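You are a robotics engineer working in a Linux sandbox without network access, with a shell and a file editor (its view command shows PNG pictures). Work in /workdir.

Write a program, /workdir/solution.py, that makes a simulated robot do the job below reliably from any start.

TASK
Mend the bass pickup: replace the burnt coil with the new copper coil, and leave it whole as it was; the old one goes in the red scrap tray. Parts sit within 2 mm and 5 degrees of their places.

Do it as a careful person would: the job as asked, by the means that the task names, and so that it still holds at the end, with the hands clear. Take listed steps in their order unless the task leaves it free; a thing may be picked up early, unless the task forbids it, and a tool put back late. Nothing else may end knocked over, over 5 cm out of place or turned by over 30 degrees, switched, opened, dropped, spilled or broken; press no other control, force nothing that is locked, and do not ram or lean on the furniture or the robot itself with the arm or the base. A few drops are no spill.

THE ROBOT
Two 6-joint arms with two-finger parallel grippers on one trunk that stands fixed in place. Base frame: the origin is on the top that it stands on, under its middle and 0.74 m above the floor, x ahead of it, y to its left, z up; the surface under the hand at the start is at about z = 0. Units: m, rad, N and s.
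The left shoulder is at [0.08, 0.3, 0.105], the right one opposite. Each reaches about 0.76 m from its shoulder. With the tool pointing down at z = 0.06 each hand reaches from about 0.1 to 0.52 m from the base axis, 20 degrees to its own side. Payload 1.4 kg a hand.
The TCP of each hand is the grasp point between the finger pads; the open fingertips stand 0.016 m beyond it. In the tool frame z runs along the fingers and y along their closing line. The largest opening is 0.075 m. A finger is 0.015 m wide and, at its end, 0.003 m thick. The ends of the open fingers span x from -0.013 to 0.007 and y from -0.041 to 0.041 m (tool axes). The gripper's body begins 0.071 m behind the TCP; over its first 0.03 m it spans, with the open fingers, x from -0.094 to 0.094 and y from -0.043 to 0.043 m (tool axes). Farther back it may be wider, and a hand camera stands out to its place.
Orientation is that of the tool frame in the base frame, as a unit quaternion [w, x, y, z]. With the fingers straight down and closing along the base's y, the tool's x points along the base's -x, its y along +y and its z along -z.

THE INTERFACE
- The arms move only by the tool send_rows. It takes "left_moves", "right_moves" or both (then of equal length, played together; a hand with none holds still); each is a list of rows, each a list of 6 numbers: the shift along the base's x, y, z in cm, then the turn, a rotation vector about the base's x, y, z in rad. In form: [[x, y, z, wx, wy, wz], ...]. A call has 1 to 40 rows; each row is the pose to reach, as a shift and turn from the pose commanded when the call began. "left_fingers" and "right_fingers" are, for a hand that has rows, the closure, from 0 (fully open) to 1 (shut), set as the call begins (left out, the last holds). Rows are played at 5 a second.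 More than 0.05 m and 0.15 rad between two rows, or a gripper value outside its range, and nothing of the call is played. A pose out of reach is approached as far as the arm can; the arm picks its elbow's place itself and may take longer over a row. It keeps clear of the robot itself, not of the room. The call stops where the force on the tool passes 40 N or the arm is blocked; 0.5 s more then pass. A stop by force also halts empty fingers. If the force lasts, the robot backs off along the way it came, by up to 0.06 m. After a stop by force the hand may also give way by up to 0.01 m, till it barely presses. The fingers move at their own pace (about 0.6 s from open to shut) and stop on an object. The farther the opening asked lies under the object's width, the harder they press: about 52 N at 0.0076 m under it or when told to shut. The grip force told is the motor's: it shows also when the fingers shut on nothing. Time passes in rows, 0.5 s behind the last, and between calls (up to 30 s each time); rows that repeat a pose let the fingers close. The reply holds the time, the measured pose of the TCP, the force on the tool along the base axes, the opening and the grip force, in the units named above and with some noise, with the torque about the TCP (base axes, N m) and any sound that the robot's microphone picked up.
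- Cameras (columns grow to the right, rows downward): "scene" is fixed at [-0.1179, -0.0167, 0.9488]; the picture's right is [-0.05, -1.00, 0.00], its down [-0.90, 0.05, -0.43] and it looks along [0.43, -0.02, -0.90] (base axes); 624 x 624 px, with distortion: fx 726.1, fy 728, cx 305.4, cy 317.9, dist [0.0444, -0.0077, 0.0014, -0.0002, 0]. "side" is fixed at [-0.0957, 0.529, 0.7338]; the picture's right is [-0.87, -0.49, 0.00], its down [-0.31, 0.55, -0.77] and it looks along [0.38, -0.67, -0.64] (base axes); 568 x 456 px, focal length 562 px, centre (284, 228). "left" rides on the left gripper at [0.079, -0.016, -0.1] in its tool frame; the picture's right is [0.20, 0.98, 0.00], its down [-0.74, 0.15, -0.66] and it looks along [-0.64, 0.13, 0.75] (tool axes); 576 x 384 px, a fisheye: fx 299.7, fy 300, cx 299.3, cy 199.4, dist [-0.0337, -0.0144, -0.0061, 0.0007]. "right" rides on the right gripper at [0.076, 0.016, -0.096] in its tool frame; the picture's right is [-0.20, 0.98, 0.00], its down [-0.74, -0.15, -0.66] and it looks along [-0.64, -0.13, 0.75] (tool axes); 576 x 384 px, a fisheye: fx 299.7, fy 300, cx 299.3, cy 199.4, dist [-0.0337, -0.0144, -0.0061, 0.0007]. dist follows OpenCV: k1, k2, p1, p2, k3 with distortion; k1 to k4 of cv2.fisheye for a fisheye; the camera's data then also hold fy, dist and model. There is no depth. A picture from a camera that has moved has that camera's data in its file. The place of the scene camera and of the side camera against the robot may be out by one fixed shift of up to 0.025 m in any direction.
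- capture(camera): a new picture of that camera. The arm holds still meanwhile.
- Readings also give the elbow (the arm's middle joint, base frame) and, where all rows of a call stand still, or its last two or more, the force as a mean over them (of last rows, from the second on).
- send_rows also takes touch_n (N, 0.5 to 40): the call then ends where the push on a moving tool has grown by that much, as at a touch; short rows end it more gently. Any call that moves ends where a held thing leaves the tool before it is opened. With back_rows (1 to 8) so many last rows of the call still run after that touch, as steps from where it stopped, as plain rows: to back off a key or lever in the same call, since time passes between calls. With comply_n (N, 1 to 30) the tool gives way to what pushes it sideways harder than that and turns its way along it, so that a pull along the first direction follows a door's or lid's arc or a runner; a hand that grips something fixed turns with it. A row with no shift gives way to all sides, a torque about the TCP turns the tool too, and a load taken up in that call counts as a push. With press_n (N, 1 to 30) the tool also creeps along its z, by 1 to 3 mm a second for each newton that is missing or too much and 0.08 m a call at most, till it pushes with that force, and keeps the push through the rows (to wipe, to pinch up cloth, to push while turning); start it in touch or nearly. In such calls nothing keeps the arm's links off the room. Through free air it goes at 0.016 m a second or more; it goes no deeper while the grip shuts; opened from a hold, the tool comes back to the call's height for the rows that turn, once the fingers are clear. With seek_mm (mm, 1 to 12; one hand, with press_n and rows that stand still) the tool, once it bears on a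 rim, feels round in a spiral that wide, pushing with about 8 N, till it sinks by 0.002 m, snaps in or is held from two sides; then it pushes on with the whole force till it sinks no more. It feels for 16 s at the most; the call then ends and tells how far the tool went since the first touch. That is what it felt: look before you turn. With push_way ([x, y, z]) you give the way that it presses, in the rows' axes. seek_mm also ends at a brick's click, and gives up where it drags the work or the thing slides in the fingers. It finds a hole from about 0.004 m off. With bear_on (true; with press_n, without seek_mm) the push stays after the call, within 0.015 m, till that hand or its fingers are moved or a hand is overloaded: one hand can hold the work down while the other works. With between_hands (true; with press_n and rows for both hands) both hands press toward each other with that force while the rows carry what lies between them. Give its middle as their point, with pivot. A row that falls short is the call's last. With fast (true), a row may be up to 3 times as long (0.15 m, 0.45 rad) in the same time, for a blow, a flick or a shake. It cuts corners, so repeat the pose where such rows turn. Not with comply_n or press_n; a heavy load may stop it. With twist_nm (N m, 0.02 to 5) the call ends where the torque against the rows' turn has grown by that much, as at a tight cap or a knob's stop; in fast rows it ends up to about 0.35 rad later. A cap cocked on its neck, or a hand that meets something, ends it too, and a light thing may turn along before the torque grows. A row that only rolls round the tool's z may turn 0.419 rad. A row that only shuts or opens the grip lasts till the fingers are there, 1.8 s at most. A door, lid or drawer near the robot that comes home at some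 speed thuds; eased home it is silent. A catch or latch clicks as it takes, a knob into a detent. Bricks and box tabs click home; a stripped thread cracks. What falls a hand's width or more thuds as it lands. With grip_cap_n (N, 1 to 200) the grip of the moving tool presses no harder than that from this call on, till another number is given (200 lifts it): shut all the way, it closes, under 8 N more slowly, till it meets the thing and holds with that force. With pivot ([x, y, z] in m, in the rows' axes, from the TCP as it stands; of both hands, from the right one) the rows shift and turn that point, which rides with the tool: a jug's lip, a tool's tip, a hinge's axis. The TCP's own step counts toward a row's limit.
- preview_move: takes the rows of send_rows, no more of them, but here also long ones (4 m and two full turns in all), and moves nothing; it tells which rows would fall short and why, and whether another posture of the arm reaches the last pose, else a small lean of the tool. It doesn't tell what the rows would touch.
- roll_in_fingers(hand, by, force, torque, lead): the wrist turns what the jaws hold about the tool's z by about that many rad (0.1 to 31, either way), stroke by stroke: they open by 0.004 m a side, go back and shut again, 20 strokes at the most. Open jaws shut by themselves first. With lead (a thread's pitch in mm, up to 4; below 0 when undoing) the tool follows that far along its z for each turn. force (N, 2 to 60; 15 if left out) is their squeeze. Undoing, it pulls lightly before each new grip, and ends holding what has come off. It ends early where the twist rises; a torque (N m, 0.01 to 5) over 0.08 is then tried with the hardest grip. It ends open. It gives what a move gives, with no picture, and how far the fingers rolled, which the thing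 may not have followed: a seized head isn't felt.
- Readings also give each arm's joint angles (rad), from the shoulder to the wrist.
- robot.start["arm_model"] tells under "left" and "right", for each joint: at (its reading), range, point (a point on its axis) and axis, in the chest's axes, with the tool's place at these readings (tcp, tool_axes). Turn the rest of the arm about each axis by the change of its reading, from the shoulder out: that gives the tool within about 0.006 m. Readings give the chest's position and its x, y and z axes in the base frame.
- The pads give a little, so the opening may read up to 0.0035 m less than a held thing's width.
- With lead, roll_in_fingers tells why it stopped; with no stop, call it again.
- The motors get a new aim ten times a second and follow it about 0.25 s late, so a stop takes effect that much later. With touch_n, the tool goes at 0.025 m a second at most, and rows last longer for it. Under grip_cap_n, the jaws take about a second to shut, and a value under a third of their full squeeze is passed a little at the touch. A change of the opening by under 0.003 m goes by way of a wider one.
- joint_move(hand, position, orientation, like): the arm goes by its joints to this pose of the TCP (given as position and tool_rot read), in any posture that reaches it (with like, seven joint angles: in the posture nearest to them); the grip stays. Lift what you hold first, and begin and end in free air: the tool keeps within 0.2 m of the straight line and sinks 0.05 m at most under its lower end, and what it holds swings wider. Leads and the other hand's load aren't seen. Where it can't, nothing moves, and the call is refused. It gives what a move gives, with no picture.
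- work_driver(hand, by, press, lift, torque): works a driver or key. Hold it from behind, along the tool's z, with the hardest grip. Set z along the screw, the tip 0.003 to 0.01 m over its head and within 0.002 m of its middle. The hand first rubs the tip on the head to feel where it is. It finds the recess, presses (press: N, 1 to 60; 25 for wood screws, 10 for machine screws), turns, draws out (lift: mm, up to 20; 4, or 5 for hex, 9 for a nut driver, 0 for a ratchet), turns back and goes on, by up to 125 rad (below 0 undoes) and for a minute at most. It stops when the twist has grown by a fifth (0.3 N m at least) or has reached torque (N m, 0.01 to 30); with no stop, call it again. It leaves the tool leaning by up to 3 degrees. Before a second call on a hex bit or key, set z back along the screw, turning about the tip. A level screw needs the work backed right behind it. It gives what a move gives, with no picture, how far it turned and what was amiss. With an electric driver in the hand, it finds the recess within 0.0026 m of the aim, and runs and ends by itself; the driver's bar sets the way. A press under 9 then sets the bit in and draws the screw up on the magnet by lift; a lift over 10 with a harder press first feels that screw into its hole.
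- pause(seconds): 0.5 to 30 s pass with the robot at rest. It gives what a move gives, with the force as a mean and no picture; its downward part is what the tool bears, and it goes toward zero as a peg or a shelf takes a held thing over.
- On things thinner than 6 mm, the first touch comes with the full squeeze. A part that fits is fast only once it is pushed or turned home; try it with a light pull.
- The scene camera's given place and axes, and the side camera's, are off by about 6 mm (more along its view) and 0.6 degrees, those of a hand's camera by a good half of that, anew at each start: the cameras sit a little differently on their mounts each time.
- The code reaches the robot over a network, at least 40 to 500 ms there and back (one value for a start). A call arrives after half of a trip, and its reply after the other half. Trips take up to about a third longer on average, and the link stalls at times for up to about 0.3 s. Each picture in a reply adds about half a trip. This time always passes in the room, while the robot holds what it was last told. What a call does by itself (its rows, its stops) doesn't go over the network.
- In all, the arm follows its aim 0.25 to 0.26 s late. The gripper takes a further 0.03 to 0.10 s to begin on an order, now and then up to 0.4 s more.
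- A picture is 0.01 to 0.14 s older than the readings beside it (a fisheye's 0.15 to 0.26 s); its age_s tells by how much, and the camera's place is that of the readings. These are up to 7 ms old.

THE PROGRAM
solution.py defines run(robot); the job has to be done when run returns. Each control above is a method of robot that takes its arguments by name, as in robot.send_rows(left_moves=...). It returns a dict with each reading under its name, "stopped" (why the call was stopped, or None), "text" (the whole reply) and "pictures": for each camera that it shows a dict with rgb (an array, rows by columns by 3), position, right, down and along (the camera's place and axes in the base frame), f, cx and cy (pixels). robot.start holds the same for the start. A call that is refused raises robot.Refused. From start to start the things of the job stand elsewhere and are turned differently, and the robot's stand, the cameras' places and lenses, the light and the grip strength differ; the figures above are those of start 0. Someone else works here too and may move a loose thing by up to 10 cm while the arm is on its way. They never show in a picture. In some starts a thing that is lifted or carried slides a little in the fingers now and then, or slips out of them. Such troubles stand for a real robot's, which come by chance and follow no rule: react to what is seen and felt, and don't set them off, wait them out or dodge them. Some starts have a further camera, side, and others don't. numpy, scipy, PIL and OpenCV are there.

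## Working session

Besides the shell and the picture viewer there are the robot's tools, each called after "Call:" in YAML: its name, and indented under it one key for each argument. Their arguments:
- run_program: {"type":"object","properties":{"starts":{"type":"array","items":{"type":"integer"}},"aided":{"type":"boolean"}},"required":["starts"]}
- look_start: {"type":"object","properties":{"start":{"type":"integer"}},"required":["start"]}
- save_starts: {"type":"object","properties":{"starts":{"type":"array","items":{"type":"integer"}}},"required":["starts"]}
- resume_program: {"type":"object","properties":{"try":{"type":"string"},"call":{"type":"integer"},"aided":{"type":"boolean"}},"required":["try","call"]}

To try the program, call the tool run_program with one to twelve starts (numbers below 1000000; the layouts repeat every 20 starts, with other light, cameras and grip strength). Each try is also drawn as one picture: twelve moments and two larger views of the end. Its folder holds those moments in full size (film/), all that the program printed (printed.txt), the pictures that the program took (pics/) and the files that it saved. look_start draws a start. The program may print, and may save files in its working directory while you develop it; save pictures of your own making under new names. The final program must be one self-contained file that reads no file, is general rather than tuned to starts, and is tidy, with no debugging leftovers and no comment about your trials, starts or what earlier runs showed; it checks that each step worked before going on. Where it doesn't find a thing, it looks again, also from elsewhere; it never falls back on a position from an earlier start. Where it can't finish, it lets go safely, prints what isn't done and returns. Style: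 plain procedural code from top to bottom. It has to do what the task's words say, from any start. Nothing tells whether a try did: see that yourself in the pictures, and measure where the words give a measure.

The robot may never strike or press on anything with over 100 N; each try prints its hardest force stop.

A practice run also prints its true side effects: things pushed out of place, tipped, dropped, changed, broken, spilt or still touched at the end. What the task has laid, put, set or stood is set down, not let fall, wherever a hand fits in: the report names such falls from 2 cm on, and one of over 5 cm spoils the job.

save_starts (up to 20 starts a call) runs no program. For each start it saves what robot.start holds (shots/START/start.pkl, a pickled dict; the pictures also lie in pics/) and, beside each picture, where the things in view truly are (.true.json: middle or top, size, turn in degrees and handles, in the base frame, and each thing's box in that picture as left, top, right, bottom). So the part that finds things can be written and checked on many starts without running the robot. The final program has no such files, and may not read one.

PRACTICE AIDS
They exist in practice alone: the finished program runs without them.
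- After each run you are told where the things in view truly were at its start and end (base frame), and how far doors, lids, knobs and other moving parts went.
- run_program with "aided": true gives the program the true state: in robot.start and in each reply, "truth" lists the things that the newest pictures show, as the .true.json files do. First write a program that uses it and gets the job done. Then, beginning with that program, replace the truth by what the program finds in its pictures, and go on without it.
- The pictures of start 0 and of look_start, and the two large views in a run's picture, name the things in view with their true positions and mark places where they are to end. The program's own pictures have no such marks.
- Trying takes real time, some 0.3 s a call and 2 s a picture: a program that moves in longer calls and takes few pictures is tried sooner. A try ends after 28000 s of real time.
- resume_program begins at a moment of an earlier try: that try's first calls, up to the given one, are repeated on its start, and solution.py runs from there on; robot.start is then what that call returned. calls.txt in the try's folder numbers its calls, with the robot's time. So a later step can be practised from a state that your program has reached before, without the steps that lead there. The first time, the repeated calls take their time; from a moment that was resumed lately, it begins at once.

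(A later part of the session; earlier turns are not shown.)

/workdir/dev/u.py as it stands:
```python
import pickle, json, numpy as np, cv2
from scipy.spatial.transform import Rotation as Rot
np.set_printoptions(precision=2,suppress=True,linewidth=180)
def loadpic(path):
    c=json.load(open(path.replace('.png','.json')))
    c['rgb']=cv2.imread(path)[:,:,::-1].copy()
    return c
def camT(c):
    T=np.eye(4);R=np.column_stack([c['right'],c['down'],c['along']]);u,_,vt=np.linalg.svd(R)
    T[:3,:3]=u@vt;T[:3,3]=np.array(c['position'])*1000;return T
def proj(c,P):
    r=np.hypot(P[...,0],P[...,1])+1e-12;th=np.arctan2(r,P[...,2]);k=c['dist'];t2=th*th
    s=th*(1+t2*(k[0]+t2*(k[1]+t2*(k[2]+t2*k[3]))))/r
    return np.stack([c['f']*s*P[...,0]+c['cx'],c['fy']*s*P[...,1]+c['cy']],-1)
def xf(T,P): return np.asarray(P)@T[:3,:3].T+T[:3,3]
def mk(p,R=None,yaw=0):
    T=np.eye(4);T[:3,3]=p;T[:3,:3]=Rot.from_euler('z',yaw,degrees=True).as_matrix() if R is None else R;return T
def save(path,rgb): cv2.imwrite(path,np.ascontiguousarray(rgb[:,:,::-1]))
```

View /tmp/a.png

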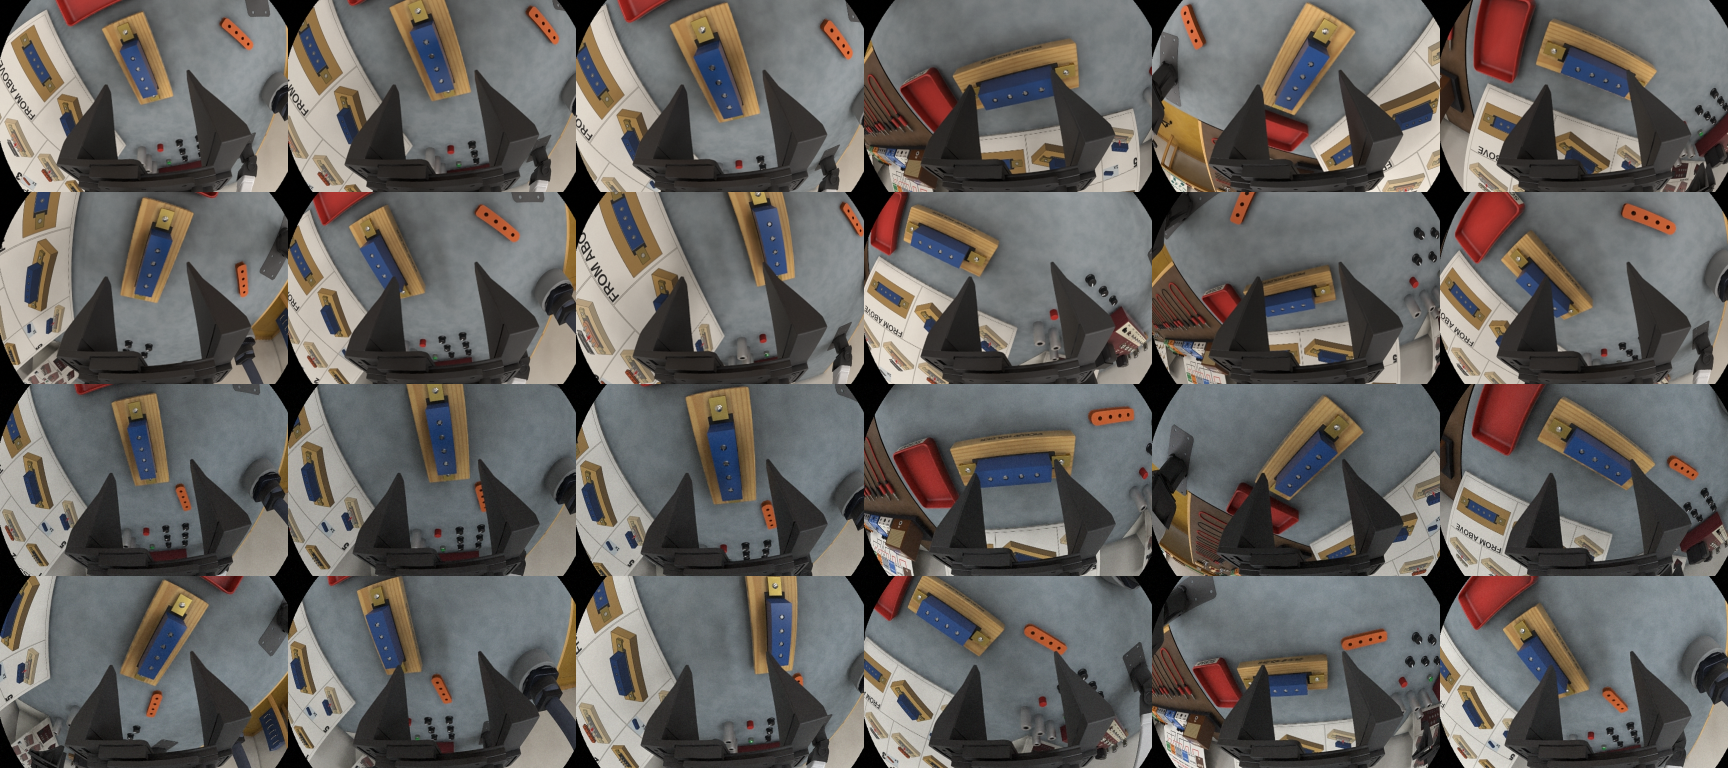

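```bash
cd /workdir; cat > dev/fing2.py <<'EOF'
import sys; sys.path.insert(0,'/workdir/dev')
from ba import *
NOM=mk([79,16,-100],Rot.from_euler('ZXZ',[-78.3,41.04,180],degrees=True).as_matrix())
V1=np.array([[5.68,0.,15.57],[7.1,2.91,14.64],[7.19,7.78,-13.12],[7.34,24.34,-53.28],[-6.88,0,12.25],[-45,0,-45]])
SYM=int(sys.argv[1])
Vx=np.array([V1,V1])
def pt(v,s,gap): return np.array([v[0],s*(gap/2+v[1]),v[2]])
E=[(0,1,3),(1,2,14),(2,3,30),(4,0,6),(5,4,40)]
def pts(Vx,gap):
    P=[];D=[]
    for k,s in enumerate((-1,1)):
        for a,b,n in E:
            A,B=pt(Vx[0 if SYM else k][a],s,gap),pt(Vx[0 if SYM else k][b],s,gap);t=.1+.8*(np.arange(n)+.5)/n
            P.append(A+(B-A)*t[:,None]);D.append(np.tile(s*(B-A)/np.linalg.norm(B-A),(n,1)))
    return np.vstack(P),np.vstack(D)
views=[];SS=[0,3,5,8,12,17]
for k,i in enumerate(SS):
    for l in pickle.load(open(f'runs/006_start{i}/log.pkl','rb')):
        if l['tag']=='snap:fing': views.append((k,l['gap']*1000,l['pic']))
print([v[1] for v in views])
n0=len(views)
for i in (1,2,4,6,7,9,10,11,13,14,15,16,18,19):
    SS.append(i);views.append((len(SS)-1,75,pickle.load(open(f'shots/{i}/start.pkl','rb'))['pictures']['right']))
cams=np.zeros((20,6))
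def Tof(x): return np.linalg.inv(mk(x[:3])@NOM@mk([0,0,0],Rot.from_rotvec(x[3:]/100).as_matrix()))
def meas(c,x,Vx,gap,rad):
    P,D=pts(Vx,gap);T=Tof(x);uv=proj(c,xf(T,P));d=proj(c,xf(T,P+.1*D))-uv;d/=np.linalg.norm(d,axis=1)[:,None];n=np.stack([d[:,1],-d[:,0]],1)
    s=np.arange(-rad,rad+.01,.25);q=uv[:,None]+s[None,:,None]*n[:,None]
    v=map_coordinates(c['g'],[q[...,1],q[...,0]],order=3,prefilter=False);gr=(v[:,4:]-v[:,:-4]);s=s[2:-2];i=np.clip(gr.argmax(1),1,len(s)-2);r=np.arange(len(i))
    a,b,e=gr[r,i-1],gr[r,i],gr[r,i+1];off=s[i]+np.clip(.125*(a-e)/np.minimum(a-2*b+e,-1e-6),-.25,.25)
    return uv+off[:,None]*n,n,np.clip(b/10,0,1)
for i,gap,c in views: c['g']=gaussian_filter(c['rgb'].astype(float).mean(2),.4)
for i,gap,c in views[:n0:3]+views[n0:]:
    g=gaussian_filter(np.log(c['g']+10),1.5);gy,gx=np.gradient(g);P,D=pts(Vx,gap)
    T=Tof(np.zeros(6));uv=proj(c,xf(T,P));d=proj(c,xf(T,P+.1*D))-uv;d/=np.linalg.norm(d,axis=1)[:,None];n=np.stack([d[:,1],-d[:,0]],1)
    gr=np.stack(np.meshgrid(*[np.arange(-12,12.1,1)]*3),-1).reshape(-1,3)
    ij=np.clip(proj(c,xf(T,P[None]-gr[:,None])).round().astype(int),0,[575,383])
    sc=np.clip(gx[ij[...,1],ij[...,0]]*n[:,0]+gy[ij[...,1],ij[...,0]]*n[:,1],-.05,.1).mean(1);cams[i,:3]=gr[sc.argmax()]
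for rad in (5,3,2,2,2):
    ms=[meas(c,cams[i],Vx,gap,rad) for i,gap,c in views];V0=Vx.copy()
    def res(x,raw=False):
        V=x[:36].reshape(2,6,3);C=x[36:].reshape(20,6);r=[]
        for k,((i,gap,c),(p,n,w)) in enumerate(zip(views,ms)):
            e=((proj(c,xf(Tof(C[i]),pts(V,gap)[0]))-p)*n).sum(1)*w;r.append(e if raw else e/np.sqrt(1+np.abs(e)/.3)/(.2 if k<n0 else .5))
        if raw: return np.array(r)
        return np.r_[np.concatenate(r),(V-V0).ravel()/1,C[:,:3].ravel()/3,C[:,3:].ravel()/.4]
    x=least_squares(res,np.r_[Vx.ravel(),cams.ravel()],max_nfev=5).x;Vx=x[:36].reshape(2,6,3);cams=x[36:].reshape(20,6)
    print(rad,np.sqrt(np.mean(res(x,True)[:n0]**2)),np.sqrt(np.mean(res(x,True)[n0:]**2)))
print(Vx[0] if SYM else np.hstack(Vx));print(cams.T[:,:10]);print(cams.mean(0),cams.std(0))
r=res(x,True)[:n0];print(np.round(r.reshape(6,3,-1).mean(0)[:,::3],1))
pickle.dump((Vx,dict(zip(SS,cams))),open('/tmp/fing.pkl','wb'))
EOF
python dev/fing2.py 1;python dev/fing2.py 0
```

```text
[75.0, 55.0, 38.0, 75.0, 55.0, 38.0, 75.0, 54.9, 38.1, 75.0, 54.9, 38.1, 74.89999999999999, 55.0, 37.900000000000006, 75.0, 54.9, 38.1]
5 0.7687478944579761 0.6549112982083937
3 0.33832694320403606 0.32921195614005877
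2 0.23548763061939357 0.22118021841735627
2 0.2307354633354973 0.21667070308340033
2 0.23300999262064112 0.21939756115652145
[[  4.49   0.36  17.69]
 [  6.87   2.71  15.66]
 [  7.22   7.5  -12.46]
 [  7.13  24.53 -53.13]
 [ -8.8   -0.4    9.92]
 [-53.09   2.44 -39.92]]
[[ 7.72 -2.65 -5.15  1.43  0.49  3.84  0.31  2.27  0.84 -3.5 ]
 [ 2.83  1.97 -2.15  0.98 -3.22 -0.31 -2.63  1.13 -0.86  3.22]
 [-4.64 -0.36  4.17 -0.68  7.    0.09 -0.07  4.39 -5.25  0.64]
 [-0.23  0.6  -0.18  0.37  0.19  0.13 -0.05 -0.09  0.01 -0.08]
 [ 0.03  0.46 -0.15  0.09 -0.31 -0.01 -0.11 -0.16 -0.08  0.14]
 [ 0.42  0.1   0.4  -0.61  0.05  0.   -0.05 -0.18 -0.24  0.29]]
[ 0.64  0.33 -0.19  0.01 -0.03  0.02] [3.15 2.01 3.9  0.21 0.17 0.28]
[[-0.1  0.1 -0.1 -0.   0.   0.1  0.1 -0.  -0.  -0.   0.  -0.  -0.   0.   0.   0.2 -0.1 -0.3 -0.2  0.1 -0.1 -0.  -0.1 -0.  -0.1  0.   0.  -0.1 -0.1 -0.1 -0.   0.1 -0.   0.   0.
   0.   0.   0.1  0.   0.1  0.1  0.   0.  -0.  -0.  -0.  -0.   0.   0.  -0.  -0.   0.1 -0.   0.1 -0.1  0.  -0.1 -0.  -0.1 -0.1 -0.1  0.1]
 [ 0.4 -0.1 -0.   0.1  0.1 -0.1  0.  -0.1 -0.  -0.  -0.  -0.  -0.  -0.  -0.1  0.1 -0.2  0.2  0.  -0.   0.1  0.   0.1  0.   0.1 -0.   0.1  0.1  0.1 -0.2  0.   0.1  0.  -0.3 -0.
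   0.   0.1  0.   0.   0.  -0.1 -0.  -0.  -0.  -0.  -0.1 -0.1  0.3  0.1 -0.4  0.   0.2  0.   0.1 -0.1 -0.1  0.1 -0.1  0.  -0.  -0.4  0.1]
 [-0.  -0.   0.   0.   0.1  0.  -0.1 -0.2  0.1 -0.   0.   0.   0.  -0.   0.   0.2 -0.1 -0.1 -0.   0.1  0.   0.1 -0.1  0.   0.  -0.1  0.  -0.3  0.1 -0.2  0.2 -0.4  0.1  0.1 -0.1
  -0.1 -0.1  0.  -0.   0.   0.   0.  -0.   0.   0.   0.  -0.   0.3 -0.  -0.2  0.   0.  -0.  -0.  -0.  -0.1 -0.1 -0.3 -0.1 -0.2 -0.2  0. ]]
[75.0, 55.0, 38.0, 75.0, 55.0, 38.0, 75.0, 54.9, 38.1, 75.0, 54.9, 38.1, 74.89999999999999, 55.0, 37.900000000000006, 75.0, 54.9, 38.1]
5 0.7597639016848857 0.653344761591558
3 0.3520117712283315 0.34234563054164435
2 0.23046831013663 0.2089188471448737
2 0.22679962670659354 0.21140458205120607
2 0.2236041458092214 0.21088766681555432
[[  6.24   0.27  15.57   4.82   0.02  17.91]
 [  7.36   2.95  15.51   7.55   2.49  15.23]
 [  7.45   7.69 -11.85   7.71   7.37 -12.69]
 [  7.56  24.69 -53.3    7.97  24.12 -53.26]
 [ -6.45  -0.17  12.5  -11.2   -0.42   6.3 ]
 [-52.39   2.52 -39.76 -52.52   2.35 -40.35]]
[[ 8.25 -2.13 -4.6   1.96  1.04  4.36  0.8   2.79  1.35 -3.  ]
 [ 2.49  1.65 -2.46  0.65 -3.57 -0.64 -2.81  0.86 -1.    3.01]
 [-4.87 -0.57  3.97 -0.9   6.77 -0.14 -0.3   4.16 -5.38  0.4 ]
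 [-0.2   0.63 -0.19  0.39  0.2   0.16 -0.03 -0.08 -0.02 -0.06]
 [ 0.14  0.56 -0.05  0.19 -0.19  0.11 -0.09 -0.09 -0.08  0.17]
 [ 0.31 -0.02  0.28 -0.73 -0.08 -0.11 -0.15 -0.3  -0.29  0.19]]
[ 1.15  0.1  -0.39  0.01  0.03 -0.07] [3.14 2.01 3.9  0.22 0.18 0.28]
[[-0.1  0.1 -0.1  0.   0.   0.1  0.1  0.   0.   0.   0.   0.   0.  -0.  -0.   0.1  0.  -0.2 -0.1  0.1 -0.1  0.   0.  -0.  -0.1  0.  -0.  -0.1 -0.1 -0.   0.4  0.2 -0.  -0.   0.
   0.  -0.  -0.  -0.   0.   0.  -0.   0.   0.   0.   0.   0.  -0.3 -0.1 -0.1 -0.3  0.   0.1 -0.1  0.1 -0.1  0.  -0.  -0.  -0.   0.  -0. ]
 [ 0.2 -0.1 -0.   0.   0.1 -0.1  0.  -0.1 -0.  -0.   0.  -0.  -0.  -0.1 -0.1  0.  -0.2  0.2  0.  -0.   0.1  0.   0.   0.   0.  -0.  -0.   0.1 -0.2  0.1 -0.2  0.1 -0.  -0.3 -0.
   0.   0.1  0.  -0.   0.  -0.1 -0.  -0.  -0.  -0.  -0.1 -0.   0.   0.  -0.3 -0.1  0.1  0.1  0.   0.   0.1 -0.1  0.   0.1  0.1 -0.1 -0. ]
 [-0.2  0.   0.   0.   0.   0.   0.  -0.2 -0.  -0.   0.  -0.  -0.  -0.  -0.   0.1 -0.1 -0.1 -0.1  0.1 -0.  -0.  -0.  -0.1 -0.1 -0.2 -0.1 -0.1 -0.2 -0.3  0.2 -0.2  0.1  0.1 -0.1
  -0.  -0.1  0.1  0.   0.   0.   0.  -0.   0.   0.   0.   0.   0.2  0.   0.   0.   0.1 -0.  -0.   0.   0.  -0.  -0.1 -0.1 -0.1  0.1 -0.1]]
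```

```bash
cd /workdir
cat > /tmp/t.py <<'EOF'
import sys; sys.path.insert(0,'dev')
from u import *
def feat(rgb,tab):
    l=np.log((np.asarray(rgb,float)+4)/(tab+4));return np.array([l[0]-l[1],l[2]-l[1],l[1]])
for f,pts in (('004_start0/pics/045',dict(white=(283,110),white2=(298,190),blue=(265,10),wood=(420,40))),
  ('004_start0/pics/072',dict(screen=(280,75),screen2=(295,140),screen3=(305,185))),
  ('004_start0/pics/098',dict(burnt=(290,85),burnt2=(302,180),copper=(418,15),screen=(195,130))),
  ('004_start0/pics/104',dict(plate=(285,55),brass=(268,22),wood=(235,60),wood2=(335,80),finger=(210,230))),
  ('002_start0/pics/020',dict(tray=(120,170),tray2=(75,130),blue=(290,150),blueside=(290,125),woodside=(380,68),paper=(300,290)))):
    im=cv2.blur(loadpic(f'runs/{f}_right.png')['rgb'],(3,3));tab=np.median(im[20:200,150:450].reshape(-1,3),0)
    print(f,tab,{k:feat(im[y,x],tab) for k,(x,y) in pts.items()})
for i in range(0,20,2):
    r=pickle.load(open(f'shots/{i}/start.pkl','rb'));im=cv2.blur(r['pictures']['scene']['rgb'],(3,3));tab=np.median(im[200:450,150:450].reshape(-1,3),0);o={}
    for t in json.load(open(f'shots/{i}/pics/000_scene.true.json'))['things']:
        if 'box' in t and t['name'][:3] in('cop','blu') or t['name']=='red scrap tray' and 'box' in t:
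            b=t['box'];x,y=(b[0]+b[2])//2,(b[1]+b[3])//2;o[t['name'][:3]]=feat(im[y,x],tab)
    print(i,tab,o)
EOF
python /tmp/t.py | sed 's/array//g'
```

```text
004_start0/pics/045 [85. 87. 84.] {'white': ([ 0.07, -0.07,  0.48]), 'white2': ([ 0.09, -0.1 ,  0.26]), 'blue': ([-0.18,  0.4 , -0.19]), 'wood': ([ 0.27, -0.43,  0.3 ])}
004_start0/pics/072 [89. 91. 89.] {'screen': ([ 0.04, -0.01,  0.15]), 'screen2': ([ 0.05, -0.03, -0.46]), 'screen3': ([ 0.04, -0.07, -0.7 ])}
004_start0/pics/098 [92. 93. 91.] {'burnt': ([ 0.25, -0.17, -0.86]), 'burnt2': ([ 0.31, -0.08, -1.58]), 'copper': ([ 0.68, -0.54, -0.02]), 'screen': ([ 0.03, -0.02,  0.02])}
004_start0/pics/104 [83. 83. 71.] {'plate': ([ 0.04,  0.08, -0.68]), 'brass': ([ 0.16, -0.47,  0.46]), 'wood': ([ 0.23, -0.36,  0.45]), 'wood2': ([ 0.25, -0.34,  0.37]), 'finger': ([0.05, 0.04, 0.54])}
002_start0/pics/020 [94. 93. 81.] {'tray': ([ 1.03, -0.  , -0.57]), 'tray2': ([ 0.96,  0.02, -0.75]), 'blue': ([-0.5 ,  0.62, -0.53]), 'blueside': ([-0.15,  0.48, -0.57]), 'woodside': ([ 0.22, -0.33,  0.31]), 'paper': ([0.03, 0.06, 0.47])}
0 [114. 110. 107.] {'cop': ([ 0.72, -0.55, -0.25]), 'blu': ([-0.35,  0.48, -0.43]), 'red': ([ 1.06, -0.09, -0.77])}
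2 [ 99. 108. 115.] {'cop': ([ 0.69, -0.52, -0.23]), 'blu': ([-0.35,  0.44, -0.5 ]), 'red': ([ 1.03, -0.08, -0.79])}
4 [114. 119. 117.] {'cop': ([ 0.7 , -0.53, -0.28]), 'blu': ([-0.36,  0.44, -0.33]), 'red': ([ 1.05, -0.09, -0.72])}
6 [112. 114. 116.] {'cop': ([ 0.68, -0.52, -0.21]), 'blu': ([-0.3 ,  0.41, -0.36]), 'red': ([ 0.97, -0.07, -0.68])}
8 [118. 119. 120.] {'cop': ([ 0.72, -0.6 , -0.31]), 'blu': ([-0.38,  0.46, -0.43]), 'red': ([ 1.  , -0.09, -0.64])}
10 [117. 123. 130.] {'cop': ([ 0.68, -0.49, -0.22]), 'blu': ([-0.28,  0.43, -0.36]), 'red': ([ 0.94, -0.05, -0.65])}
12 [119. 121. 118.] {'cop': ([ 0.71, -0.56, -0.23]), 'blu': ([-0.33,  0.46, -0.39]), 'red': ([ 1.1 , -0.09, -0.8 ])}
14 [ 97. 100. 102.] {'cop': ([ 0.72, -0.55, -0.23]), 'blu': ([-0.33,  0.47, -0.44]), 'red': ([ 1.01, -0.08, -0.73])}
16 [123. 135. 141.] {'cop': ([ 0.67, -0.47, -0.21]), 'blu': ([-0.28,  0.41, -0.39]), 'red': ([ 0.92, -0.06, -0.69])}
18 [123. 128. 130.] {'cop': ([ 0.71, -0.52, -0.25]), 'blu': ([-0.3 ,  0.45, -0.42]), 'red': ([ 1.06, -0.08, -0.79])}
```

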